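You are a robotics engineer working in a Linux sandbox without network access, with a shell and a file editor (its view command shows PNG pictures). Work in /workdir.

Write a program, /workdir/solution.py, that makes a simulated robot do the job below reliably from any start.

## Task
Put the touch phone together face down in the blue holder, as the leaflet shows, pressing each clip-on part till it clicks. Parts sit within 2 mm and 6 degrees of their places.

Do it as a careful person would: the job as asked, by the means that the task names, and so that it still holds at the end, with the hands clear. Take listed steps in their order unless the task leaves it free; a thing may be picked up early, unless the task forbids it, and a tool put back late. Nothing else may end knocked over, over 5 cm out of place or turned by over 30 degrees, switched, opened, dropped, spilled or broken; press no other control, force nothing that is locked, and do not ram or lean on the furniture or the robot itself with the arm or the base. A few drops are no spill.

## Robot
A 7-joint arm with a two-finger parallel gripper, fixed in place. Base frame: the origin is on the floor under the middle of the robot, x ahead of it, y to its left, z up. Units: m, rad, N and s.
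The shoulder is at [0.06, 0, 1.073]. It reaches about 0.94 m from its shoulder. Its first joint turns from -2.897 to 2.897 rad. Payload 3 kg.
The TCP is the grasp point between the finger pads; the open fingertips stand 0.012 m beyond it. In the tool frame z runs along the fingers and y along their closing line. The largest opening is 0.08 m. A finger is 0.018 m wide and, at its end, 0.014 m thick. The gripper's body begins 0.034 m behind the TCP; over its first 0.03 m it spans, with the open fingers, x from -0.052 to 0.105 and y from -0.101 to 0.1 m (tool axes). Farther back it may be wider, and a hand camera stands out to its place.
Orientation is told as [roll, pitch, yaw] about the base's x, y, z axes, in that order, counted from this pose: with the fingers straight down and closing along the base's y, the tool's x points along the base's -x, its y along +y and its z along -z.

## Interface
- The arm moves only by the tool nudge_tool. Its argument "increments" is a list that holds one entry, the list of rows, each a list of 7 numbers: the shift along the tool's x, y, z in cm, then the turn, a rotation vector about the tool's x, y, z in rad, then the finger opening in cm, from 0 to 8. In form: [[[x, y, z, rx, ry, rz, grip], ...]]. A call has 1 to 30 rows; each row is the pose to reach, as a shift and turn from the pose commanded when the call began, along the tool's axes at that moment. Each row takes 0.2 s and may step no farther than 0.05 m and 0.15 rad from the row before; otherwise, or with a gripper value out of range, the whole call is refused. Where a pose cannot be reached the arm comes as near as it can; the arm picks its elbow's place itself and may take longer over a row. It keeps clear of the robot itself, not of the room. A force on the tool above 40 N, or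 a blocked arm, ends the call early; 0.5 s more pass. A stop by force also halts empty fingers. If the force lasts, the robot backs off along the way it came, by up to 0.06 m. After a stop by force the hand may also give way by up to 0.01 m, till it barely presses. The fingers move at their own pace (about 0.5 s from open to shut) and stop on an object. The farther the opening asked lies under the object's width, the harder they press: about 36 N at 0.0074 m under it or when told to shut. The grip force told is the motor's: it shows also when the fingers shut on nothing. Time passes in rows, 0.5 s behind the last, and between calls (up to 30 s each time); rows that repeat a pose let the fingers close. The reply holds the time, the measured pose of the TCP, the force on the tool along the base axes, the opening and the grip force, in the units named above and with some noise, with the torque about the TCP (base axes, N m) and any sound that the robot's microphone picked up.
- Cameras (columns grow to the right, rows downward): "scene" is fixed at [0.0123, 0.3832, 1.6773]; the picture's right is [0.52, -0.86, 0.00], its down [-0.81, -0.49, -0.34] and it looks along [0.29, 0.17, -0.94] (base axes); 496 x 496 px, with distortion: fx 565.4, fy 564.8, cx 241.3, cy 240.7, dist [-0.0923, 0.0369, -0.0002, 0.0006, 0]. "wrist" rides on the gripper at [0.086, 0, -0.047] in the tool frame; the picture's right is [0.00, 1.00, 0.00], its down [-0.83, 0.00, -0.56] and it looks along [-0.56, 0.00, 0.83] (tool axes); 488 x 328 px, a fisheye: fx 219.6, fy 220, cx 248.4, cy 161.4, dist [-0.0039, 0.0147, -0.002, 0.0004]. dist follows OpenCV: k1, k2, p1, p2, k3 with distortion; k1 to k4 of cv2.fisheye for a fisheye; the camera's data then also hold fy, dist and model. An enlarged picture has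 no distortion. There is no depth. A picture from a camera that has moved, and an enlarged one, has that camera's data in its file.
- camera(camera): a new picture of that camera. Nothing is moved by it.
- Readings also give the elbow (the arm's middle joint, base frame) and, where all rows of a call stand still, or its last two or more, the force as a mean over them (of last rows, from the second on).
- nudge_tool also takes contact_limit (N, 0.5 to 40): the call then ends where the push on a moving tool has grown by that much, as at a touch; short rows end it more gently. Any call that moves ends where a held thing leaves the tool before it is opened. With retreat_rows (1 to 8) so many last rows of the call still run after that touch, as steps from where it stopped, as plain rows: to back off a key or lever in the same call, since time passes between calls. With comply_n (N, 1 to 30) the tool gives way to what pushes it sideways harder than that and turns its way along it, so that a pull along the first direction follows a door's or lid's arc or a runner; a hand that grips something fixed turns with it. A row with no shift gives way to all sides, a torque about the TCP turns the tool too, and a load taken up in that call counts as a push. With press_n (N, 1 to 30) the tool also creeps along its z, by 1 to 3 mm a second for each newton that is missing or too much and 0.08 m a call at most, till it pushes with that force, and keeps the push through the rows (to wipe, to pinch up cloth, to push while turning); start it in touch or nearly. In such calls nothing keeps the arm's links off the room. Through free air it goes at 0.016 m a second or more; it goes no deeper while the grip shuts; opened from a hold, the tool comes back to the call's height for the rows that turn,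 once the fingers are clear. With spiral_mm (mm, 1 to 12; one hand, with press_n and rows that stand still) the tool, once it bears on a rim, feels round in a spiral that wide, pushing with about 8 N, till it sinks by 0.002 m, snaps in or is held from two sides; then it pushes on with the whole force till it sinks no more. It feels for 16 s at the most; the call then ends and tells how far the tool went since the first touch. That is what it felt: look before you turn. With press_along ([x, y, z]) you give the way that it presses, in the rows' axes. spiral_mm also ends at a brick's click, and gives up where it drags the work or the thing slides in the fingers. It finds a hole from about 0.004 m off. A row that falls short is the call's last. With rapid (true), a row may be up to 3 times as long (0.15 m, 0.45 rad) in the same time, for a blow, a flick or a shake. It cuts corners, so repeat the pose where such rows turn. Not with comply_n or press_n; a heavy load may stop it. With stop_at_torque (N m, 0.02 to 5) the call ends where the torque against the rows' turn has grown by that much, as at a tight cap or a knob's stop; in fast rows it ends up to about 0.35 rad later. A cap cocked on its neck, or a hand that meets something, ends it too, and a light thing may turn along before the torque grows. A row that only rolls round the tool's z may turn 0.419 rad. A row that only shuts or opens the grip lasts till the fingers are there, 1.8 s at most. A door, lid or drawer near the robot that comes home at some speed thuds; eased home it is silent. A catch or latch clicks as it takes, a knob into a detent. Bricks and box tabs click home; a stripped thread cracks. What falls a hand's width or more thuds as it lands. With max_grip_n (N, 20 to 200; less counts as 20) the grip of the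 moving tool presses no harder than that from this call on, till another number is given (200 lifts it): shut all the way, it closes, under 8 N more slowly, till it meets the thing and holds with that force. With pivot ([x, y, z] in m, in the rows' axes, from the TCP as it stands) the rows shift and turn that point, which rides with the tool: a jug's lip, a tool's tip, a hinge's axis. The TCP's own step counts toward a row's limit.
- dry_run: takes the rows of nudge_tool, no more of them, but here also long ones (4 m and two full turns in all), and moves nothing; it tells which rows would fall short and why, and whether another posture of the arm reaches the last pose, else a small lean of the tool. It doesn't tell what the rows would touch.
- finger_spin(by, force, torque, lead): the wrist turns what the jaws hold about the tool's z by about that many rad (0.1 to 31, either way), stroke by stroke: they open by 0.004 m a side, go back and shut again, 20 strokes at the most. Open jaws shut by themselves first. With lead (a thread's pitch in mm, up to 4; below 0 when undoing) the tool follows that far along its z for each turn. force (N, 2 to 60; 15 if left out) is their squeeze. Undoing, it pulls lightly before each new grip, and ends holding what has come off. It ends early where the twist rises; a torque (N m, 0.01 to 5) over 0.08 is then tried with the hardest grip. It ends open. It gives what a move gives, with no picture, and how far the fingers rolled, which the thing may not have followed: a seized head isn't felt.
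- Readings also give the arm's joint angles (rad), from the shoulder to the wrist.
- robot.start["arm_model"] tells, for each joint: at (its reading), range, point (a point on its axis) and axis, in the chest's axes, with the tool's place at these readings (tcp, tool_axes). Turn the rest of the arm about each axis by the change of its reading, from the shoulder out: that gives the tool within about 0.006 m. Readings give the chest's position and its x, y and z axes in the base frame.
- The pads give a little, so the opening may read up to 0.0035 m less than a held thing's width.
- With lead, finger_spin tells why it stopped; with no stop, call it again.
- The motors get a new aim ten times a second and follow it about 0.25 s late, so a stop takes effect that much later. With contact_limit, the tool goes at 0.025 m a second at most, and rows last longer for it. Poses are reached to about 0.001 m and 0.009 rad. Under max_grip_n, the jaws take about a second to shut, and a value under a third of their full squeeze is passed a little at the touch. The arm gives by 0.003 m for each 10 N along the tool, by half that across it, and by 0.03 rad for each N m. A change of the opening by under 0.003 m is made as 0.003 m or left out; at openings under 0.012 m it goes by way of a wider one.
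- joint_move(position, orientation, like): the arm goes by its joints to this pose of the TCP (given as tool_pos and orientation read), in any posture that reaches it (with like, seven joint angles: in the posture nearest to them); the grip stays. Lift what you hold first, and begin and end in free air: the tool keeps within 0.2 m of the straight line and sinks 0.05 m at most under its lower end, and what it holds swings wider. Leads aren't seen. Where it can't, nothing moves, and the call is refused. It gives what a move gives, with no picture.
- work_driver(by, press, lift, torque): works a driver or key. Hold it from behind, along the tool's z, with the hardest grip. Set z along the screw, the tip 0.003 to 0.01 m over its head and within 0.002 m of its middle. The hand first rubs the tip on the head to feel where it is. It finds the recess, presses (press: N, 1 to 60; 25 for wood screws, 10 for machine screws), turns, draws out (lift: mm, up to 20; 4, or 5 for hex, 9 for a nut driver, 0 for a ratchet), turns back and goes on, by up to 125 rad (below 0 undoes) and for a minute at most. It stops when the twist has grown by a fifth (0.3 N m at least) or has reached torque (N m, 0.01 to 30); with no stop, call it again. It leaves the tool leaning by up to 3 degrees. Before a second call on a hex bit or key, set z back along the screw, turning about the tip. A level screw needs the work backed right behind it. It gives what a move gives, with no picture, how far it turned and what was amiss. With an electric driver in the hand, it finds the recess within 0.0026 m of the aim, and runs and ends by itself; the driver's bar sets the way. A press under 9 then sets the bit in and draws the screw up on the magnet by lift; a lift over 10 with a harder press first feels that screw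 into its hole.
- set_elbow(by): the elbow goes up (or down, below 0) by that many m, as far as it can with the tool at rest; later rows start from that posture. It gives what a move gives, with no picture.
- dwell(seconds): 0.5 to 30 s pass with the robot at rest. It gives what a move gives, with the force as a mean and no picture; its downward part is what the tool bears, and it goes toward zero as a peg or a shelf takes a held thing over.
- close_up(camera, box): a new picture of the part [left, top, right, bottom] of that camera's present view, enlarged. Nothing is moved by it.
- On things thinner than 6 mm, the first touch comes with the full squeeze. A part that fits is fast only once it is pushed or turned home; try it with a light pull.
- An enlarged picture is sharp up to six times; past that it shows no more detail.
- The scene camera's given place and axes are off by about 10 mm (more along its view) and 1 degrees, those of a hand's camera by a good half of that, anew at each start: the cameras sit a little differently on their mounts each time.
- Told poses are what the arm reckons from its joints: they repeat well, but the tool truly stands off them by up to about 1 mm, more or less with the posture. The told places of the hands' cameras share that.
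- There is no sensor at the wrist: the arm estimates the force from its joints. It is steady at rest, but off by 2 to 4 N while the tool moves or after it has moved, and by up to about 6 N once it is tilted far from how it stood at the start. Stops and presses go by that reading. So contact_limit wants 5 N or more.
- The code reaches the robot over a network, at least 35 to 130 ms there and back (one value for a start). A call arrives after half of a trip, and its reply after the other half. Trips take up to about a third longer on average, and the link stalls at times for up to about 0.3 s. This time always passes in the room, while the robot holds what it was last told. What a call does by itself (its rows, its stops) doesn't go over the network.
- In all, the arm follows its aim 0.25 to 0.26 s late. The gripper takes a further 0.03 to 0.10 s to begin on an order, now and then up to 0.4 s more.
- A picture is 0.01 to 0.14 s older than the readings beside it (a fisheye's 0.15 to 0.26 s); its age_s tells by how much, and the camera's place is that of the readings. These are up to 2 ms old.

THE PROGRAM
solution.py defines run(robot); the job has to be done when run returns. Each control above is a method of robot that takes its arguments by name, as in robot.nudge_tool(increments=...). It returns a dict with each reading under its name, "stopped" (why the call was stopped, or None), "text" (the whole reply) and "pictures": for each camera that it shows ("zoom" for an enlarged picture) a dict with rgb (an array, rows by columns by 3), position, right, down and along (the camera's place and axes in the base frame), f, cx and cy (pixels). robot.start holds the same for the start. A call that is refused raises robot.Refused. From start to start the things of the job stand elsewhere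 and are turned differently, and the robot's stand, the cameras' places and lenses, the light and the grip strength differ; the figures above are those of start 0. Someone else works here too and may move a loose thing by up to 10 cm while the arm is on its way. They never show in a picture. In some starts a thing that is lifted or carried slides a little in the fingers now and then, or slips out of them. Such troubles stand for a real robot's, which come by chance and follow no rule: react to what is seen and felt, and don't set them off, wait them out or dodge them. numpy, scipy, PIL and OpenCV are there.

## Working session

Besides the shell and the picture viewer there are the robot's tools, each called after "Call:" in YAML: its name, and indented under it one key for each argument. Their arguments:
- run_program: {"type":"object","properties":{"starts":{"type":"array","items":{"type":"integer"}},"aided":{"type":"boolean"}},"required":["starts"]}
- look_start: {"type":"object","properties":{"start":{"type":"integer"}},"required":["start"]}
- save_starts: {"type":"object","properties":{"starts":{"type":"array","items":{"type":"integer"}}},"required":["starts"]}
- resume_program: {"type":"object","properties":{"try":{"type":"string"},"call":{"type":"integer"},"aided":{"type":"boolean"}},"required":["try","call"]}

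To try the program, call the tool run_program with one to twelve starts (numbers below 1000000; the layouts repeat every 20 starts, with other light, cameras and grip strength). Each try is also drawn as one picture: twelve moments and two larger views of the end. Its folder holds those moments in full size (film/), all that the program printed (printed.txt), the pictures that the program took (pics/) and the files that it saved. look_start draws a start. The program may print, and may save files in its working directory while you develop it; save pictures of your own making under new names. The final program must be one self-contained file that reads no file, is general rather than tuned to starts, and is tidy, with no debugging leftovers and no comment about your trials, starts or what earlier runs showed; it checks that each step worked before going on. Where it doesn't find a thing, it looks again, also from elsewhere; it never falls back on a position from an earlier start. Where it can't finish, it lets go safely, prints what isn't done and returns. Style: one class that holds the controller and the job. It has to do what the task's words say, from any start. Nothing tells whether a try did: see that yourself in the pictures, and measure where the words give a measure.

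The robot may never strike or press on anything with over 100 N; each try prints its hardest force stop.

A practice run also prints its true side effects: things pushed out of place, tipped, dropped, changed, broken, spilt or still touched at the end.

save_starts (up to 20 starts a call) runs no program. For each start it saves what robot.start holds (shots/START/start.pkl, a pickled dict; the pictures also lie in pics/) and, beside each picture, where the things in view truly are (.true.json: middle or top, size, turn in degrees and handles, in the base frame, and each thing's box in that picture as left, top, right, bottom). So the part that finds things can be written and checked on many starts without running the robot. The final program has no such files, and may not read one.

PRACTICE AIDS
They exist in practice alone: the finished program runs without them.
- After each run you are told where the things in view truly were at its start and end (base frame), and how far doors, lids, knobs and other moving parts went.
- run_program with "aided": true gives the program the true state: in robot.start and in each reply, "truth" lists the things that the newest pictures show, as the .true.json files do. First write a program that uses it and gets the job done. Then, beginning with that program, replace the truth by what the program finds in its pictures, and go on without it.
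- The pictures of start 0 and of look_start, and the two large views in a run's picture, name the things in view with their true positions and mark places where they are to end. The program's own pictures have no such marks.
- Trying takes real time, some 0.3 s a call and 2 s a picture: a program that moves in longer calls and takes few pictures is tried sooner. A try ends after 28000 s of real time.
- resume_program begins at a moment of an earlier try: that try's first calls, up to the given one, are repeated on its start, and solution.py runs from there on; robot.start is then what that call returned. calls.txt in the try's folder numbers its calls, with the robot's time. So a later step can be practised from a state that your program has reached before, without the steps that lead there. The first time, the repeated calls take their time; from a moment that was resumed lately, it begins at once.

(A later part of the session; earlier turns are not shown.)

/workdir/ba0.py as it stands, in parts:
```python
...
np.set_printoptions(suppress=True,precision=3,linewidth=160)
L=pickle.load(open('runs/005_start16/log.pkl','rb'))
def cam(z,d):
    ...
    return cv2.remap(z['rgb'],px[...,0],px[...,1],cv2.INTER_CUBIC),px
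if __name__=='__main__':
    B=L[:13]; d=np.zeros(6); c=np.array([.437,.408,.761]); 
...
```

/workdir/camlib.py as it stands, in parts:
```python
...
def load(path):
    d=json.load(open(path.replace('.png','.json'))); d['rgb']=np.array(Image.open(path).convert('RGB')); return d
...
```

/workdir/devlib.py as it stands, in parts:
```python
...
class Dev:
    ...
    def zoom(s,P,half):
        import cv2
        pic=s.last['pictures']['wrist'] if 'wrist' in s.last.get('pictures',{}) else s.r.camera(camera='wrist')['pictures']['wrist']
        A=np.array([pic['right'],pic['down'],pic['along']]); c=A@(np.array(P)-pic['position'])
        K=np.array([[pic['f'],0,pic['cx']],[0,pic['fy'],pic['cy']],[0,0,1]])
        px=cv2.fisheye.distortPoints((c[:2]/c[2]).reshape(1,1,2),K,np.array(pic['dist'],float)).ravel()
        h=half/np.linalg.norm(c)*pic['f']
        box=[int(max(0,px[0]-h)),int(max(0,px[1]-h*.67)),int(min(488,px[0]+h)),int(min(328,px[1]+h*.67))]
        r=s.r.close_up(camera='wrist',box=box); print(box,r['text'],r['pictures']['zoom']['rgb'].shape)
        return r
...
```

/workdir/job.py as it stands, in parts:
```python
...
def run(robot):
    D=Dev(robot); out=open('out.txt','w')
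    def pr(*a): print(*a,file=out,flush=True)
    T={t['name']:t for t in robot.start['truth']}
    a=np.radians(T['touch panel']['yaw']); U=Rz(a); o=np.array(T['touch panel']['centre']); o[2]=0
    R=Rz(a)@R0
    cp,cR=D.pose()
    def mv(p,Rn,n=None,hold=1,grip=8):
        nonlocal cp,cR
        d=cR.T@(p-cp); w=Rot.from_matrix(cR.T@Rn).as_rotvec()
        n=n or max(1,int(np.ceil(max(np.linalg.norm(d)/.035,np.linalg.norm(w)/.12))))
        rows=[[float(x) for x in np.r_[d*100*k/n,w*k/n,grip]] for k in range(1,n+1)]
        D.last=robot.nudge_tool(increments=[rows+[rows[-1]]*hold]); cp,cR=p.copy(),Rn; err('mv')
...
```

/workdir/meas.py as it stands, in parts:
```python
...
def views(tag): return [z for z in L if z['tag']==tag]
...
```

View /tmp/a.png

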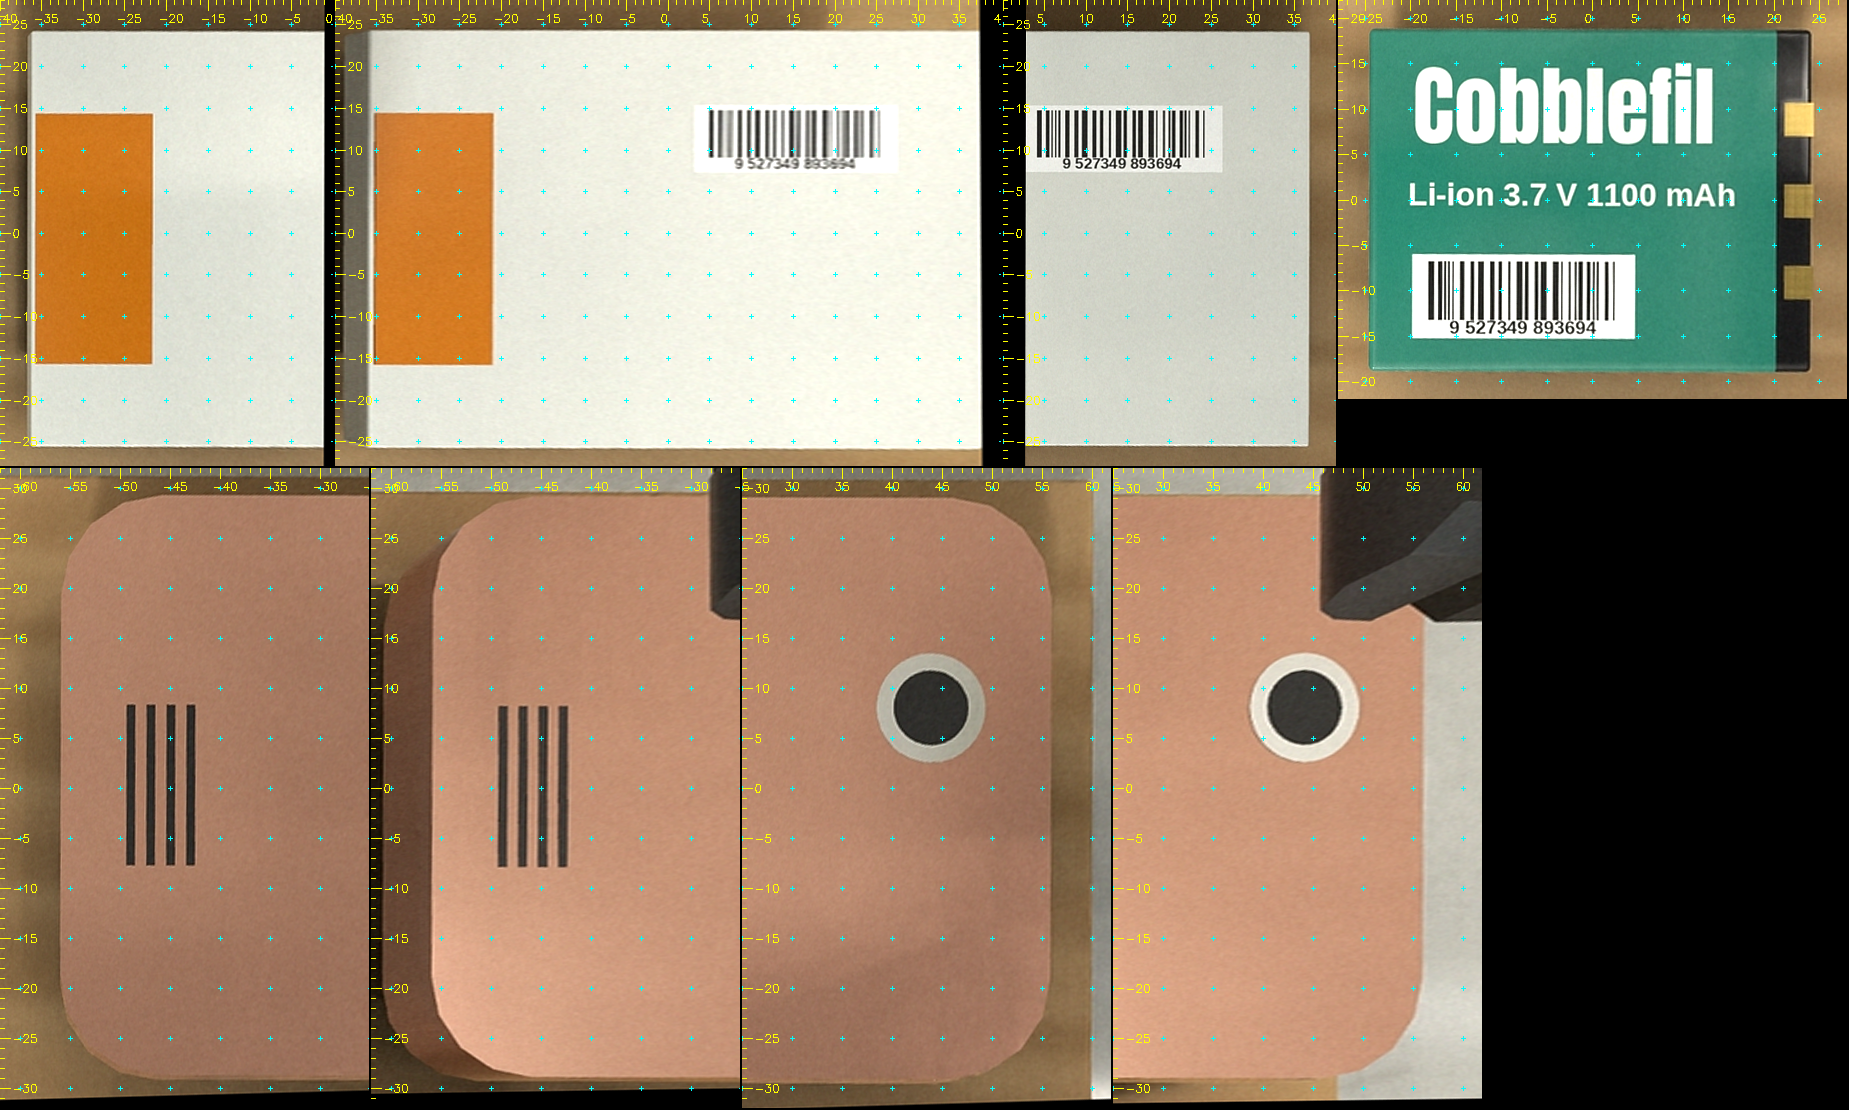

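```bash
cd /workdir; mkdir -p src; cat > src/a_models.py <<'E'
"""Puts the touch phone together, face down in the blue holder, in the leaflet's order.

Every part is found by the edges of its outline and markings. The hand camera is first
calibrated on the holder; each part is then measured where it lies, again in the fingers,
and once more in its seat. Poses are 4x4 matrices in the base frame, in m. A part's frame
lies in the middle of its underside, with x toward the earpiece end; its drawing is in mm.
"""
from dataclasses import dataclass

import cv2
import numpy as np
from scipy.optimize import least_squares
from scipy.spatial.transform import Rotation

MM = 0.001
COLOURS = {
    "wood": (150, 112, 62), "table": (150, 150, 145), "blue": (48, 72, 110),
    "rose": (185, 130, 105), "cream": (190, 180, 155), "glass": (135, 133, 130),
    "black": (40, 40, 40), "white": (200, 200, 190), "orange": (175, 95, 25),
    "laminate": (50, 68, 92), "gold": (200, 170, 80), "silver": (165, 163, 150),
    "teal": (35, 115, 85), "red": (165, 55, 45), "yellow": (190, 150, 25),
    "green": (50, 115, 60), "amber": (185, 140, 55), "lens": (35, 50, 110),
}


def box(length, width, x=0.0, y=0.0, corner=0.4, sides="nesw"):
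    """The straight sides of a rectangle, anticlockwise, less `corner` at both ends."""
    a, b = length / 2, width / 2
    lines = {"s": (corner - a, -b, a - corner, -b), "e": (a, corner - b, a, b - corner),
             "n": (a - corner, b, corner - a, b), "w": (-a, b - corner, -a, corner - b)}
    return [np.add(lines[side], (x, y, x, y)) for side in sides]


def disc(radius, x=0.0, y=0.0):
    """Short tangents all round a circle, anticlockwise."""
    turns = np.linspace(0, 2 * np.pi, 12 if radius < 2 else 24, endpoint=False)
    return [np.array([x + radius * c + 0.1 * s, y + radius * s - 0.1 * c,
                      x + radius * c - 0.1 * s, y + radius * s + 0.1 * c])
            for c, s in zip(np.cos(turns), np.sin(turns))]


def mark(lines, height, inside, outside=None, wall=0.0):
    """An edge between two colours; outside None is whatever the part lies on.

    `wall` is the height of a step that drops outward (above 0) or inward (below 0).
    """
    return lines, height, inside, outside, wall


class Drawing:
    """Sample points along a thing's edges, with their normals and colours."""

    def __init__(self, spacing, *marks):
        rows = []
        for index, (lines, height, inside, outside, wall) in enumerate(marks):
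            for x0, y0, x1, y1 in lines:
                length = np.hypot(x1 - x0, y1 - y0)
                count = max(1, round(length / spacing))
                for t in (np.arange(count) + 0.5) / count:
                    rows.append([x0 + t * (x1 - x0), y0 + t * (y1 - y0), height,
                                 (y1 - y0) / length, (x0 - x1) / length, 0, wall, index,
                                 outside is None, *COLOURS[inside], *COLOURS[outside or "wood"]])
        rows = np.array(rows, float)
        self.points, self.normals = rows[:, :3] * MM, rows[:, 3:6]
        self.wall, self.mark, self.outline = rows[:, 6] * MM, rows[:, 7].astype(int), rows[:, 8] > 0
        self.inside, self.outside = rows[:, 9:12], rows[:, 12:15]
        self.height = float(np.median(self.points[:, 2]))
        self.radius = float(np.linalg.norm(self.points[:, :2], axis=1).max())

    def contrast(self, ground="wood"):
        """Unit change of log colour across each edge, outward."""
        outside = np.where(self.outline[:, None], COLOURS[ground], self.outside)
        step = np.log(outside + 12) - np.log(self.inside + 12)
        return step / (np.linalg.norm(step, axis=1, keepdims=True) + 1e-6)


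HOLDER = Drawing(
    2.0,
    mark(box(134.4, 82.4, corner=3, sides="ns"), -0.3, "blue", "table", 18),
    mark([(67.2, 14, 67.2, 38), (67.2, -38, 67.2, -14), (-67.2, 38, -67.2, 14),
          (-67.2, -14, -67.2, -38)], -0.3, "blue", "table", 18),
    mark([line for k in range(3) for line in (
        (46, 5.4, 46, -5.4), (46.5, -5.62, 53.4, -0.45), (53.4, 0.45, 46.5, 5.62))],
         0, "yellow", "blue"))

DRAWINGS = {
    "touch panel": Drawing(
        2.0,
        mark(box(112, 58, corner=10), 4.5, "rose", None, 4.5),
        mark(box(108.8, 54.8, corner=9), 4.5, "cream", "rose", -3.1),
        mark(box(67.4, 45.6), 1.4, "glass", "cream"),
        mark(box(5, 12, 45.9) * 2, 1.4, "black", "cream")),
    "display module": Drawing(
        2.0,
        mark(box(73, 49.6), 3.0, "white", None, 3.0),
        mark(box(14, 30, -28.9, sides="nes"), 3.0, "orange", "white")),
    "home button": Drawing(
        0.8,
        mark(box(8, 18, corner=1), 2.9, "amber", None, 3.0),
        mark(disc(1.6) * 2, 3.0, "black", "amber")),
    "earpiece": Drawing(
        0.8,
        mark(box(6, 15, corner=0.7), 2.9, "black", None, 3.0),
        mark(box(3.8, 10.2), 3.0, "white", "black")),
    "main board": Drawing(
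        2.0,
        mark(box(104, 49.6, corner=7), 1.2, "laminate", None, 1.2),
        mark(box(26.4, 20, -2), 1.2, "gold", "laminate"),
        mark(box(24.2, 17.8, -2), 1.2, "laminate", "gold"),
        mark(box(13, 15, 22.1, -8.7), 2.2, "silver", "laminate", 1.0),
        mark(box(6, 14, -44.2, 4), 2.2, "silver", "laminate", 1.0),
        mark([line for y in (-4, -8, -12) for line in box(4, 2.5, 36, y)], 1.2, "gold", "laminate")),
    "camera": Drawing(
        0.6,
        mark(box(9, 9, corner=0.7), 4.9, "black", None, 5.0),
        mark(disc(1.65) * 2, 7.1, "lens", "black")),
    "shield can": Drawing(
        1.0,
        mark(box(24, 18, corner=0.6), 2.4, "silver", None, 2.4),
        mark([line for x in (-7, 0, 7) for y in (-4, 4) for line in disc(0.6, x, y)[::3]],
             2.4, "black", "silver")),
    "inner frame": Drawing(
        2.0,
        mark(box(112, 58, corner=10), 5.5, "rose", None, 5.5),
        mark(box(108.8, 54.8, corner=9), 5.5, "cream", "rose", -1.0),
        mark(box(15.6, 26, 24, -11, sides="ew") + box(15.6, 12, 24, 15, sides="ew"),
             6.1, "black", "cream", 1.6),
        mark(box(6, 6, 24, -11) + box(6, 6, 24, 15), 6.1, "gold", "black"),
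        mark(box(46, 35, -12, sides="nsw"), 4.5, "glass", "cream"),
        mark(box(11.8, 11.8, 44, 7.8), 4.5, "black", "cream", -0.2)),
    "coin motor": Drawing(
        0.8,
        mark(disc(5), 3.4, "silver", None, 3.4),
        mark(disc(3.8), 3.4, "green", "silver")),
    "ringer": Drawing(
        1.0,
        mark(box(10, 22, corner=0.8), 3.7, "black", None, 3.8),
        mark(box(7.3, 17.2), 3.8, "red", "black")),
    "memory card": Drawing(
        0.8,
        mark(box(15, 6.4, 0, -2.3, sides="esw"), 1.1, "black", None, 1.1),
        mark(box(15, 4.4, 0, 3.3, sides="new"), 1.1, "red", None, 1.1),
        mark(box(15, 4.4, 0, 3.3, sides="s"), 1.1, "red", "black")),
    "sim card": Drawing(
        1.0,
        mark([(-7.1, -12.5, 7.1, -12.5), (7.5, -12.1, 7.5, 7.6), (2.6, 12.5, -7.1, 12.5),
              (-7.5, 12.1, -7.5, -12.1)], 0.85, "yellow", None, 0.85),
        mark([(7.1, 8.5, 3.5, 12.1)] * 3, 0.85, "yellow", "black")),
    "battery": Drawing(
        1.5,
        mark([(-23.4, -18.8, 19.6, -18.8), (19.6, 18.8, -23.4, 18.8), (-24.3, 18, -24.3, -18)],
             4.7, "teal", None, 4.8),
        mark(box(24.5, 9.3, -7.3, -10.5), 4.8, "white", "teal"),
        mark([(20.4, -18, 20.4, 18)], 4.8, "teal", "black"),
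        mark([line for y in (-9, 0, 9) for line in box(3.2, 3.6, 22.9, y, sides="ns")],
             4.8, "gold", "black")),
    "back cover": Drawing(
        2.0,
        mark(box(112, 58, corner=10), 5.3, "rose", None, 5.3),
        mark(disc(5.4, 44, 8), 5.3, "white", "rose"),
        mark(disc(3.7, 44, 8), 5.3, "black", "white"),
        mark(box(6.9, 16, -46, sides="ew") * 2, 5.3, "black", "rose")),
}


E
cat > src/b_vision.py <<'E'
def pose(x=0.0, y=0.0, z=0.0, yaw=0.0):
    c, s = np.cos(yaw), np.sin(yaw)
    return np.array([[c, -s, 0, x], [s, c, 0, y], [0, 0, 1, z], [0, 0, 0, 1.0]])


def twist(six):
    """The pose given by a shift and a rotation vector."""
    out = np.eye(4)
    out[:3, 3], out[:3, :3] = six[:3], Rotation.from_rotvec(six[3:6]).as_matrix()
    return out


def between(a, b):
    """Shift and rotation vector that lead from pose a to pose b, in a's axes."""
    step = np.linalg.inv(a) @ b
    return np.r_[step[:3, 3], Rotation.from_matrix(step[:3, :3]).as_rotvec()]


def apply(frame, points):
    return np.asarray(points) @ frame[:3, :3].T + frame[:3, 3]


def yaw_of(frame):
    return np.arctan2(frame[1, 0], frame[0, 0])


def wrap(angle, period=2 * np.pi):
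    return (angle + period / 2) % period - period / 2


class View:
    """A picture with its lens; `frame` is the camera's pose, `told` that pose uncorrected."""

    def __init__(self, picture, correction=np.eye(4)):
        self.lens = picture
        self.rgb = picture["rgb"].astype(np.float32)
        self.told = np.eye(4)
        axes = np.column_stack([picture["right"], picture["down"], picture["along"]])
        self.told[:3, :3] = Rotation.from_matrix(axes).as_matrix()
        self.told[:3, 3] = picture["position"]
        self.frame = self.told @ correction

    def project(self, points, frame=None):
        frame = self.frame if frame is None else frame
        local = (points - frame[:3, 3]) @ frame[:3, :3]
        flat = local[..., :2] / np.maximum(local[..., 2:], 1e-3)
        lens = self.lens
        if "dist" in lens:
            r = np.linalg.norm(flat, axis=-1, keepdims=True) + 1e-9
            k = lens["dist"]
            if lens["model"] == "fisheye":
                a = np.arctan(r)
                flat = flat * a / r * np.polyval([k[3], k[2], k[1], k[0], 1], a * a)
            else:
                flat = flat * np.polyval([k[4], k[1], k[0], 1], np.minimum(r * r, 1))
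        return flat * (lens["f"], lens.get("fy", lens["f"])) + (lens["cx"], lens["cy"])

    def sample(self, points):
        """Colours at a 2-d array of points, and whether each point is in the picture."""
        pixels = self.project(points).astype(np.float32)
        rows, columns = self.rgb.shape[:2]
        seen = np.all((pixels > 1) & (pixels < (columns - 2, rows - 2)), axis=-1)
        return cv2.remap(self.rgb, pixels, None, cv2.INTER_LINEAR,
                         borderMode=cv2.BORDER_REPLICATE), seen


def edge_map(views, middle, half, cell):
    """Colour edges, of about unit strength, on a level grid round the pose `middle`."""
    xs, ys = (np.arange(-round(h / cell), round(h / cell) + 1) * cell for h in half)
    grid = apply(middle, np.stack([*np.meshgrid(xs, ys), np.zeros((len(ys), len(xs)))], axis=-1))
    edges = np.zeros(grid.shape[:2] + (6,), np.float32)
    best = np.zeros(grid.shape[:2], np.float32)
    for view in views:
        colours, seen = view.sample(grid)
        level = np.log(cv2.GaussianBlur(colours, (0, 0), 0.9) + 12)
        slope = np.dstack([cv2.Sobel(level, -1, 1, 0), cv2.Sobel(level, -1, 0, 1)]) / 8
        slope /= np.linalg.norm(slope, axis=-1, keepdims=True) + 0.03
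        margin = cv2.distanceTransform(np.pad(seen, 1).astype(np.uint8), cv2.DIST_L2, 3)[1:-1, 1:-1]
        better = margin > best
        edges[better], best[better] = slope[better], margin[better]
    return edges


def scan(drawing, views, middle, half, turns, cell, grounds=("wood",)):
    """Best score and level pose of a drawing within `half` of the pose `middle`."""
    rim = int(drawing.radius / cell) + 2
    nx, ny = (round(h / cell) for h in half)
    edges = edge_map(views, middle @ pose(z=drawing.height),
                     ((nx + rim) * cell, (ny + rim) * cell), cell)
    picked = np.unique(np.linspace(0, len(drawing.points) - 1, 120).astype(int))
    best = (-1.0, middle)
    for ground in grounds:
        contrast = drawing.contrast(ground)[picked]
        for turn in turns:
            axes = pose(yaw=turn)[:2, :2]
            cells = np.round(drawing.points[picked, :2] @ axes.T / cell).astype(int) + rim
            normals = drawing.normals[picked, :2] @ axes.T
            wanted = (normals[:, :, None] * contrast[:, None, :]).reshape(-1, 6).astype(np.float32)
            score = np.zeros((2 * ny + 1, 2 * nx + 1), np.float32)
            for (i, j), weights in zip(cells, wanted):
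                score += cv2.transform(edges[j:j + 2 * ny + 1, i:i + 2 * nx + 1], weights[None])
            j, i = np.unravel_index(score.argmax(), score.shape)
            if score[j, i] / len(picked) > best[0]:
                best = (score[j, i] / len(picked),
                        middle @ pose((i - nx) * cell, (j - ny) * cell, yaw=turn))
    return best


@dataclass
class Edges:
    """Where a drawing's sample points were found in one view."""
    view: View
    points: np.ndarray
    pixels: np.ndarray
    across: np.ndarray
    index: np.ndarray
    expected: np.ndarray

    def misfit(self, place, camera):
        """Distance of each point from its edge, in mm across the line of sight."""
        pixels = self.view.project(apply(place, self.points), camera)
        return np.sum((pixels - self.pixels) * self.across, axis=1)


def find_edges(drawing, view, place, reach):
    """Looks up to `reach` either side of each expected edge for the right step in colour."""
    points = apply(place, drawing.points)
    normals = drawing.normals @ place[:3, :3].T
    along = np.cross(place[:3, 2], normals)
    sight = view.frame[:3, 3] - points
    wall_shown = drawing.wall * np.sum(normals * sight, axis=1) / np.abs(sight @ place[:3, 2])
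    pixel = np.linalg.norm(sight, axis=1).mean() / view.lens["f"]
    step = max(0.6 * pixel, reach / 25)
    count = int(reach / step) + 4
    offsets = np.arange(-count, count + 1) * step
    lines = points[:, None] + offsets[:, None] * normals[:, None]
    strips = [view.sample(lines + side * pixel * along[:, None]) for side in (-1.5, 0, 1.5)]
    profile = cv2.GaussianBlur(np.mean([s[0] for s in strips], axis=0), (5, 1), 1.0)
    usable = strips[1][1].all(axis=1) & (wall_shown < 0.2 * MM)

    change = np.log(profile[:, 4:] + 12) - np.log(profile[:, :-4] + 12)
    size = np.linalg.norm(change, axis=-1)
    aligned = np.sum(change * drawing.contrast()[:, None], axis=-1)
    strength = np.where(drawing.outline[:, None], size, np.where(aligned > 0.6 * size, aligned, 0))
    slope = np.linalg.norm(profile[:, 3:-1] - profile[:, 1:-3], axis=-1)
    peak = (slope[:, 1:-1] >= slope[:, :-2]) & (slope[:, 1:-1] > slope[:, 2:])
    strength = strength[:, 1:-1] * peak
    nearness = np.exp(-0.5 * (offsets[3:-3] / reach) ** 2)
    rows, k = np.arange(len(points)), (np.sqrt(strength) * nearness).argmax(axis=1)
    left, top, right = (slope[rows, k + i] for i in range(3))
    found = offsets[k + 3] + step * 0.5 * (left - right) / np.minimum(left - 2 * top + right, -1e-6)

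    index = np.flatnonzero(usable & (strength[rows, k] > 0.06))
    spots = points[index] + found[index, None] * normals[index]
    pixels = view.project(spots)
    tangent = view.project(spots + MM * along[index]) - pixels
    across = tangent[:, ::-1] * (1, -1) / np.linalg.norm(tangent, axis=1, keepdims=True)
    return Edges(view, drawing.points[index], pixels, across * pixel / MM, index, usable)


def solve(found, prior, spread, start, tolerance, shake=0.15):
    """The pose that best fits found edges, held to `prior` by the deviations `spread`.

    Each view may also be turned a little, since a camera's told pose is unsteady by `shake` mm.
    """
    def residuals(x):
        place = prior @ twist(x[:6] * spread)
        out = [x]
        for edges, wobble in zip(found, x[6:].reshape(-1, 2)):
            camera = edges.view.frame @ twist(np.r_[0, 0, 0, wobble * shake / 130, 0])
            out.append(soften(edges.misfit(place, camera), tolerance))
        return np.concatenate(out)

    first = np.r_[between(prior, start) / spread, np.zeros(2 * len(found))]
    x = least_squares(residuals, first, max_nfev=25, xtol=1e-4).x
    cameras = [edges.view.frame @ twist(np.r_[0, 0, 0, wobble * shake / 130, 0])
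               for edges, wobble in zip(found, x[6:].reshape(-1, 2))]
    return prior @ twist(x[:6] * spread), cameras


def soften(misfit, tolerance):
    """Residuals in which stray edges count for little."""
    return np.sign(misfit) * np.sqrt(np.log1p((misfit / tolerance) ** 2)) * tolerance / 0.2


@dataclass
class Fit:
    """A measured pose, the share of the edges that agree with it, and those edges."""
    place: np.ndarray
    quality: float
    found: list


def fit(drawing, views, start, spread, prior=None, reach=1.5 * MM, shake=0.15):
    """Refines the pose `start` of a drawing on the edges in the views."""
    prior = start if prior is None else prior
    place = start
    for radius in (reach, reach * 0.6, 0.5 * MM, 0.35 * MM):
        found = [find_edges(drawing, view, place, radius) for view in views]
        place, cameras = solve(found, prior, np.asarray(spread), place, radius / MM / 4, shake)
    agree = sum(np.sum(np.abs(e.misfit(place, c)) < 0.15) for e, c in zip(found, cameras))
    return Fit(place, agree / max(sum(e.expected.sum() for e in found), 10), found)


E
cat > t_fit.py <<'E'
import pickle,sys,time
exec(open('src/a_models.py').read()+open('src/b_vision.py').read())
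np.set_printoptions(suppress=True,precision=2,linewidth=170)
L=pickle.load(open('runs/005_start16/log.pkl','rb')); d=twist(np.load('d16.npy'))
C={'touch panel':('touch panel',.132,.624,-45),'display module':('white display module',.192,.684,-45),'main board':('main board',.248,.74,-45),'earpiece':('earpiece',.194,.537,-45),'home button':('home button',.228,.503,-45),'ringer':('ringer',.226,.568,-45),'coin motor':('coin motor',.26,.534,-45),'shield can':('shield can',.262,.469,-45),'camera':('square camera',.296,.435,-45),'sim card':('yellow sim card',.293,.5,-45),'memory card':('memory card',.327,.466,-45),'inner frame':('inner frame',.379,.348,-44),'battery':('teal battery',.437,.408,-44),'back cover':('rose gold cover',.494,.467,-44),'holder':('holder',.3508,.5906,-45)}
DRAWINGS['holder']=HOLDER
def report(D,f):
    # per mark and side: mean outward offset in mm
    for m in range(D.mark.max()+1):
        s=''
        for nm,n in (('e',(1,0)),('w',(-1,0)),('n',(0,1)),('s',(0,-1))):
            v=[]
            for e in f.found:
                P=apply(f.place,e.points); N=D.normals[e.index]@f.place[:3,:3].T
                g=np.sum((e.view.project(P+N*MM)-e.view.project(P))*e.across,axis=1)
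                r=-e.misfit(f.place,e.view.frame)/g; k=(D.mark[e.index]==m)&(D.normals[e.index,:2]@n>.7)
                if k.sum()>1: v.append('%.2f'%np.median(r[k]))
            s+=' %s[%s]'%(nm,' '.join(v))
        print('     ',m,s)
if __name__=='__main__':
  for n,(tag,x,y,a) in C.items():
    V=[View(z,d) for z in L if z['tag']==tag]; D=DRAWINGS[n]; p0=pose(x,y,.759 if n=='holder' else .7568,np.radians(a))
    t=time.time(); sc,p=scan(D,V[:1] if len(V)==2 else V[::2],p0,(.01,.01),np.radians([-4,0,4]),.0005 if D.radius<.02 else .001); t1=time.time()
    f=fit(D,V,p,[.003,.003,.002,1e-4,1e-4,.05],shake=.01)
    print(n,'scan %.2f'%sc,between(p0,p)[[0,1,5]]*1000,'fit q %.2f'%f.quality,between(p0,f.place)[[0,1,2,5]]*1000,'%.2f %.2f s'%(t1-t,time.time()-t1))
    report(D,f)
E
python3 t_fit.py
```

```text
touch panel scan 0.38 [0. 0. 0.] fit q 0.54 [0.13 0.19 0.22 0.7 ] 0.01 0.23 s
      0  e[-0.03 -0.16] w[-0.34] n[-0.22 -0.00 0.15 -0.06] s[0.02 0.06 -0.33 -0.05]
      1  e[] w[-0.40 0.03] n[] s[]
      2  e[0.39 0.33 -0.01] w[0.02 0.39] n[-0.02 0.14 0.37 0.15] s[0.29 0.21 -0.10 0.12]
      3  e[0.04 -0.05] w[-0.02 0.06] n[0.17 -0.06] s[-0.17 0.08]
display module scan 0.84 [-1. -1.  0.] fit q 0.19 [-1. -1.  0. -0.] 0.01 0.04 s
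      0  e[] w[] n[0.37 0.45 0.35 0.17] s[-0.25 -0.09 -0.35 -0.06]
      1  e[-0.12] w[] n[0.33 0.39] s[-0.36 -0.27]
main board scan 0.77 [ 0. -0.  0.] fit q 0.24 [ 0. -0.  0. -0.] 0.01 0.05 s
      0  e[0.23 -0.01] w[-0.16] n[0.29 0.29 -0.15 0.36] s[-0.02 0.13 0.36 0.18]
      1  e[0.35 0.27 0.36] w[-0.22 -0.38] n[0.21 0.17 -0.22 0.24] s[-0.14 -0.03 0.24 -0.11]
      2  e[0.36 0.28 0.44] w[-0.20] n[0.22 0.20 -0.17 0.27] s[-0.16 -0.04 0.23 -0.11]
      3  e[0.28 0.25 0.42] w[-0.23] n[-0.21 0.28 -0.13] s[]
      4  e[0.36 0.40] w[-0.31] n[0.17 0.12] s[]
      5  e[0.32] w[-0.24] n[0.07 -0.21 0.15] s[-0.06 0.21 -0.14]
earpiece scan 0.90 [0.5 0.  0. ] fit q 0.39 [0.5 0.  0.  0. ] 0.00 0.02 s
      0  e[0.34 0.16] w[] n[-0.05 -0.15] s[0.05 0.14]
      1  e[0.36 0.32] w[-0.17] n[-0.09 -0.19] s[-0.01 0.09]
home button scan 0.78 [0.5 0.  0. ] fit q 0.76 [ 0.46  0.   -0.15 -1.11] 0.00 0.06 s
      0  e[-0.05 -0.02] w[] n[0.02 -0.14] s[-0.06 0.10]
      1  e[0.13 0.29] w[-0.06 -0.35] n[0.04 -0.17] s[0.02 0.20]
ringer scan 0.83 [ 0.  -0.5  0. ] fit q 0.26 [ 0.  -0.5  0.   0. ] 0.00 0.02 s
      0  e[0.29 -0.02] w[] n[-0.21 -0.34] s[0.07 0.31]
      1  e[0.38 0.26] w[-0.39 -0.24] n[-0.20 -0.36] s[0.07 0.31]
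coin motor scan 0.89 [ 0. -1.  0.] fit q 0.53 [ 0. -1.  0.  0.] 0.00 0.01 s
      0  e[-0.11 0.02] w[] n[0.11 0.23] s[-0.13 -0.17]
      1  e[-0.12 0.07] w[0.14 -0.00] n[0.15 0.24] s[-0.12 -0.18]
shield can scan 0.86 [ 0.5 -0.5  0. ] fit q 0.31 [ 0.5 -0.5  0.  -0. ] 0.00 0.02 s
      0  e[-0.37 -0.40] w[-0.01] n[0.21 -0.06] s[-0.36 -0.30]
      1  e[-0.11 -0.02] w[-0.00 -0.00] n[0.27 0.24] s[-0.26 -0.20]
camera scan 0.84 [-0.  0.  0.] fit q 0.10 [-0.  0.  0.  0.] 0.00 0.02 s
      0  e[0.39 -0.01] w[] n[-0.15 -0.22] s[0.18 0.27]
      1  e[0.32] w[-0.36] n[-0.21] s[0.11]
sim card scan 0.74 [0.5 0.5 0. ] fit q 0.10 [0.5 0.5 0.  0. ] 0.00 0.02 s
      0  e[0.27 0.28] w[-0.19] n[0.13 -0.23] s[0.06 -0.04]
      1  e[-0.29 -0.26] w[] n[-0.29 -0.26] s[]
memory card scan 0.84 [-0.  -0.5  0. ] fit q 0.18 [ 0.  -0.5  0.   0. ] 0.00 0.02 s
      0  e[0.04 0.39] w[-0.03] n[] s[-0.38 -0.39]
      1  e[0.06] w[-0.01] n[0.29 0.29] s[]
      2  e[] w[] n[] s[-0.33 -0.38]
inner frame scan 0.75 [-1.  0.  0.] fit q 0.03 [-1.  0.  0.  0.] 0.01 0.06 s
      0  e[-0.35] w[-0.29] n[-0.39 -0.04 0.11 -0.17] s[0.38 0.45 0.42 0.28]
      1  e[] w[] n[] s[]
      2  e[] w[-0.13] n[] s[]
      3  e[] w[] n[-0.43] s[]
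      4  e[] w[0.13] n[-0.40] s[0.43]
      5  e[-0.18] w[] n[-0.44] s[0.44]
battery scan 0.78 [0. 0. 0.] fit q 0.49 [-0. -0.  0.  0.] 0.00 0.02 s
      0  e[] w[0.27] n[0.01 -0.13] s[0.11 0.14]
      1  e[-0.29 -0.34] w[0.28] n[-0.15 -0.26] s[0.09 0.19]
      2  e[-0.18 -0.18] w[] n[] s[]
      3  e[] w[] n[-0.08 -0.18] s[0.18 0.28]
back cover scan 0.77 [0. 0. 0.] fit q 0.69 [ 0.  0.  0. -0.] 0.01 0.04 s
      0  e[-0.14 -0.13] w[-0.06] n[0.18 0.09 0.00 0.04] s[]
      1  e[-0.09 0.06] w[0.12 -0.02] n[-0.23 -0.00 0.04] s[-0.14 0.05 0.02]
      2  e[-0.08 0.05] w[-0.36 0.13 0.00] n[-0.26 -0.02 0.03] s[-0.13 0.05 0.02]
      3  e[0.04 0.11] w[-0.10 -0.07] n[] s[]
holder scan 0.62 [-1.  0.  0.] fit q 0.19 [-1.  0.  0.  0.] 0.02 0.05 s
      0  e[] w[] n[0.21 -0.07 0.34 0.17 0.10 0.00] s[0.33 0.18 0.37 0.35 0.26]
      1  e[0.20] w[] n[] s[]
      2  e[] w[] n[0.50] s[]
```

```bash
cd /workdir && ls -la && cat src/a_models.py
```

```text
total 76
drwxr-xr-x  7 agent agent 4096 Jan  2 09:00 .
drwxr-xr-x 22 root  root  4096 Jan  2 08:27 ..
-rw-r--r--  1 agent agent 2991 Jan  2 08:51 ba0.py
-rw-r--r--  1 agent agent  935 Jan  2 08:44 camlib.py
-rw-r--r--  1 agent agent  176 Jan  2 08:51 d16.npy
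-rw-r--r--  1 agent agent 2828 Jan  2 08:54 devlib.py
-rw-r--r--  1 agent agent 2235 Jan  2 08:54 job.py
-rw-r--r--  1 agent agent 1069 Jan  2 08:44 kin.py
-rw-r--r--  1 agent agent 1436 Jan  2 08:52 meas.py
-rw-r--r--  1 agent agent  425 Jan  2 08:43 mont.py
drwxr-xr-x  2 agent agent 4096 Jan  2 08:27 pics
drwxr-xr-x  7 agent agent 4096 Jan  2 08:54 runs
drwxr-xr-x 22 agent agent 4096 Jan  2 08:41 shots
-rw-r--r--  1 agent agent 5063 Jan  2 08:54 solution.py
drwxr-xr-x  2 agent agent 4096 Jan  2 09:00 src
drwxr-xr-x  3 agent agent 4096 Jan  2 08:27 start0
-rw-r--r--  1 agent agent 2089 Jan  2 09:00 t_fit.py
"""Puts the touch phone together, face down in the blue holder, in the leaflet's order.

Every part is found by the edges of its outline and markings. The hand camera is first
calibrated on the holder; each part is then measured where it lies, again in the fingers,
and once more in its seat. Poses are 4x4 matrices in the base frame, in m. A part's frame
lies in the middle of its underside, with x toward the earpiece end; its drawing is in mm.
"""
from dataclasses import dataclass

import cv2
import numpy as np
from scipy.optimize import least_squares
from scipy.spatial.transform import Rotation

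MM = 0.001
COLOURS = {
    "wood": (150, 112, 62), "table": (150, 150, 145), "blue": (48, 72, 110),
    "rose": (185, 130, 105), "cream": (190, 180, 155), "glass": (135, 133, 130),
    "black": (40, 40, 40), "white": (200, 200, 190), "orange": (175, 95, 25),
    "laminate": (50, 68, 92), "gold": (200, 170, 80), "silver": (165, 163, 150),
    "teal": (35, 115, 85), "red": (165, 55, 45), "yellow": (190, 150, 25),
    "green": (50, 115, 60), "amber": (185, 140, 55), "lens": (35, 50, 110),
}


def box(length, width, x=0.0, y=0.0, corner=0.4, sides="nesw"):
    """The straight sides of a rectangle, anticlockwise, less `corner` at both ends."""
    a, b = length / 2, width / 2
    lines = {"s": (corner - a, -b, a - corner, -b), "e": (a, corner - b, a, b - corner),
             "n": (a - corner, b, corner - a, b), "w": (-a, b - corner, -a, corner - b)}
    return [np.add(lines[side], (x, y, x, y)) for side in sides]


def disc(radius, x=0.0, y=0.0):
    """Short tangents all round a circle, anticlockwise."""
    turns = np.linspace(0, 2 * np.pi, 12 if radius < 2 else 24, endpoint=False)
    return [np.array([x + radius * c + 0.1 * s, y + radius * s - 0.1 * c,
                      x + radius * c - 0.1 * s, y + radius * s + 0.1 * c])
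            for c, s in zip(np.cos(turns), np.sin(turns))]


def mark(lines, height, inside, outside=None, wall=0.0):
    """An edge between two colours; outside None is whatever the part lies on.

    `wall` is the height of a step that drops outward (above 0) or inward (below 0).
    """
    return lines, height, inside, outside, wall


class Drawing:
    """Sample points along a thing's edges, with their normals and colours."""

    def __init__(self, spacing, *marks):
        rows = []
        for index, (lines, height, inside, outside, wall) in enumerate(marks):
            for x0, y0, x1, y1 in lines:
                length = np.hypot(x1 - x0, y1 - y0)
                count = max(1, round(length / spacing))
                for t in (np.arange(count) + 0.5) / count:
                    rows.append([x0 + t * (x1 - x0), y0 + t * (y1 - y0), height,
                                 (y1 - y0) / length, (x0 - x1) / length, 0, wall, index,
                                 outside is None, *COLOURS[inside], *COLOURS[outside or "wood"]])
        rows = np.array(rows, float)
        self.points, self.normals = rows[:, :3] * MM, rows[:, 3:6]
        self.wall, self.mark, self.outline = rows[:, 6] * MM, rows[:, 7].astype(int), rows[:, 8] > 0
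        self.inside, self.outside = rows[:, 9:12], rows[:, 12:15]
        self.height = float(np.median(self.points[:, 2]))
        self.radius = float(np.linalg.norm(self.points[:, :2], axis=1).max())

    def contrast(self, ground="wood"):
        """Unit change of log colour across each edge, outward."""
        outside = np.where(self.outline[:, None], COLOURS[ground], self.outside)
        step = np.log(outside + 12) - np.log(self.inside + 12)
        return step / (np.linalg.norm(step, axis=1, keepdims=True) + 1e-6)


HOLDER = Drawing(
    2.0,
    mark(box(134.4, 82.4, corner=3, sides="ns"), -0.3, "blue", "table", 18),
    mark([(67.2, 14, 67.2, 38), (67.2, -38, 67.2, -14), (-67.2, 38, -67.2, 14),
          (-67.2, -14, -67.2, -38)], -0.3, "blue", "table", 18),
    mark([line for k in range(3) for line in (
        (46, 5.4, 46, -5.4), (46.5, -5.62, 53.4, -0.45), (53.4, 0.45, 46.5, 5.62))],
         0, "yellow", "blue"))

DRAWINGS = {
    "touch panel": Drawing(
        2.0,
        mark(box(112, 58, corner=10), 4.5, "rose", None, 4.5),
        mark(box(108.8, 54.8, corner=9), 4.5, "cream", "rose", -3.1),
        mark(box(67.4, 45.6), 1.4, "glass", "cream"),
        mark(box(5, 12, 45.9) * 2, 1.4, "black", "cream")),
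    "display module": Drawing(
        2.0,
        mark(box(73, 49.6), 3.0, "white", None, 3.0),
        mark(box(14, 30, -28.9, sides="nes"), 3.0, "orange", "white")),
    "home button": Drawing(
        0.8,
        mark(box(8, 18, corner=1), 2.9, "amber", None, 3.0),
        mark(disc(1.6) * 2, 3.0, "black", "amber")),
    "earpiece": Drawing(
        0.8,
        mark(box(6, 15, corner=0.7), 2.9, "black", None, 3.0),
        mark(box(3.8, 10.2), 3.0, "white", "black")),
    "main board": Drawing(
        2.0,
        mark(box(104, 49.6, corner=7), 1.2, "laminate", None, 1.2),
        mark(box(26.4, 20, -2), 1.2, "gold", "laminate"),
        mark(box(24.2, 17.8, -2), 1.2, "laminate", "gold"),
        mark(box(13, 15, 22.1, -8.7), 2.2, "silver", "laminate", 1.0),
        mark(box(6, 14, -44.2, 4), 2.2, "silver", "laminate", 1.0),
        mark([line for y in (-4, -8, -12) for line in box(4, 2.5, 36, y)], 1.2, "gold", "laminate")),
    "camera": Drawing(
        0.6,
        mark(box(9, 9, corner=0.7), 4.9, "black", None, 5.0),
        mark(disc(1.65) * 2, 7.1, "lens", "black")),
    "shield can": Drawing(
        1.0,
        mark(box(24, 18, corner=0.6), 2.4, "silver", None, 2.4),
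        mark([line for x in (-7, 0, 7) for y in (-4, 4) for line in disc(0.6, x, y)[::3]],
             2.4, "black", "silver")),
    "inner frame": Drawing(
        2.0,
        mark(box(112, 58, corner=10), 5.5, "rose", None, 5.5),
        mark(box(108.8, 54.8, corner=9), 5.5, "cream", "rose", -1.0),
        mark(box(15.6, 26, 24, -11, sides="ew") + box(15.6, 12, 24, 15, sides="ew"),
             6.1, "black", "cream", 1.6),
        mark(box(6, 6, 24, -11) + box(6, 6, 24, 15), 6.1, "gold", "black"),
        mark(box(46, 35, -12, sides="nsw"), 4.5, "glass", "cream"),
        mark(box(11.8, 11.8, 44, 7.8), 4.5, "black", "cream", -0.2)),
    "coin motor": Drawing(
        0.8,
        mark(disc(5), 3.4, "silver", None, 3.4),
        mark(disc(3.8), 3.4, "green", "silver")),
    "ringer": Drawing(
        1.0,
        mark(box(10, 22, corner=0.8), 3.7, "black", None, 3.8),
        mark(box(7.3, 17.2), 3.8, "red", "black")),
    "memory card": Drawing(
        0.8,
        mark(box(15, 6.4, 0, -2.3, sides="esw"), 1.1, "black", None, 1.1),
        mark(box(15, 4.4, 0, 3.3, sides="new"), 1.1, "red", None, 1.1),
        mark(box(15, 4.4, 0, 3.3, sides="s"), 1.1, "red", "black")),
    "sim card": Drawing(
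        1.0,
        mark([(-7.1, -12.5, 7.1, -12.5), (7.5, -12.1, 7.5, 7.6), (2.6, 12.5, -7.1, 12.5),
              (-7.5, 12.1, -7.5, -12.1)], 0.85, "yellow", None, 0.85),
        mark([(7.1, 8.5, 3.5, 12.1)] * 3, 0.85, "yellow", "black")),
    "battery": Drawing(
        1.5,
        mark([(-23.4, -18.8, 19.6, -18.8), (19.6, 18.8, -23.4, 18.8), (-24.3, 18, -24.3, -18)],
             4.7, "teal", None, 4.8),
        mark(box(24.5, 9.3, -7.3, -10.5), 4.8, "white", "teal"),
        mark([(20.4, -18, 20.4, 18)], 4.8, "teal", "black"),
        mark([line for y in (-9, 0, 9) for line in box(3.2, 3.6, 22.9, y, sides="ns")],
             4.8, "gold", "black")),
    "back cover": Drawing(
        2.0,
        mark(box(112, 58, corner=10), 5.3, "rose", None, 5.3),
        mark(disc(5.4, 44, 8), 5.3, "white", "rose"),
        mark(disc(3.7, 44, 8), 5.3, "black", "white"),
        mark(box(6.9, 16, -46, sides="ew") * 2, 5.3, "black", "rose")),
}
```

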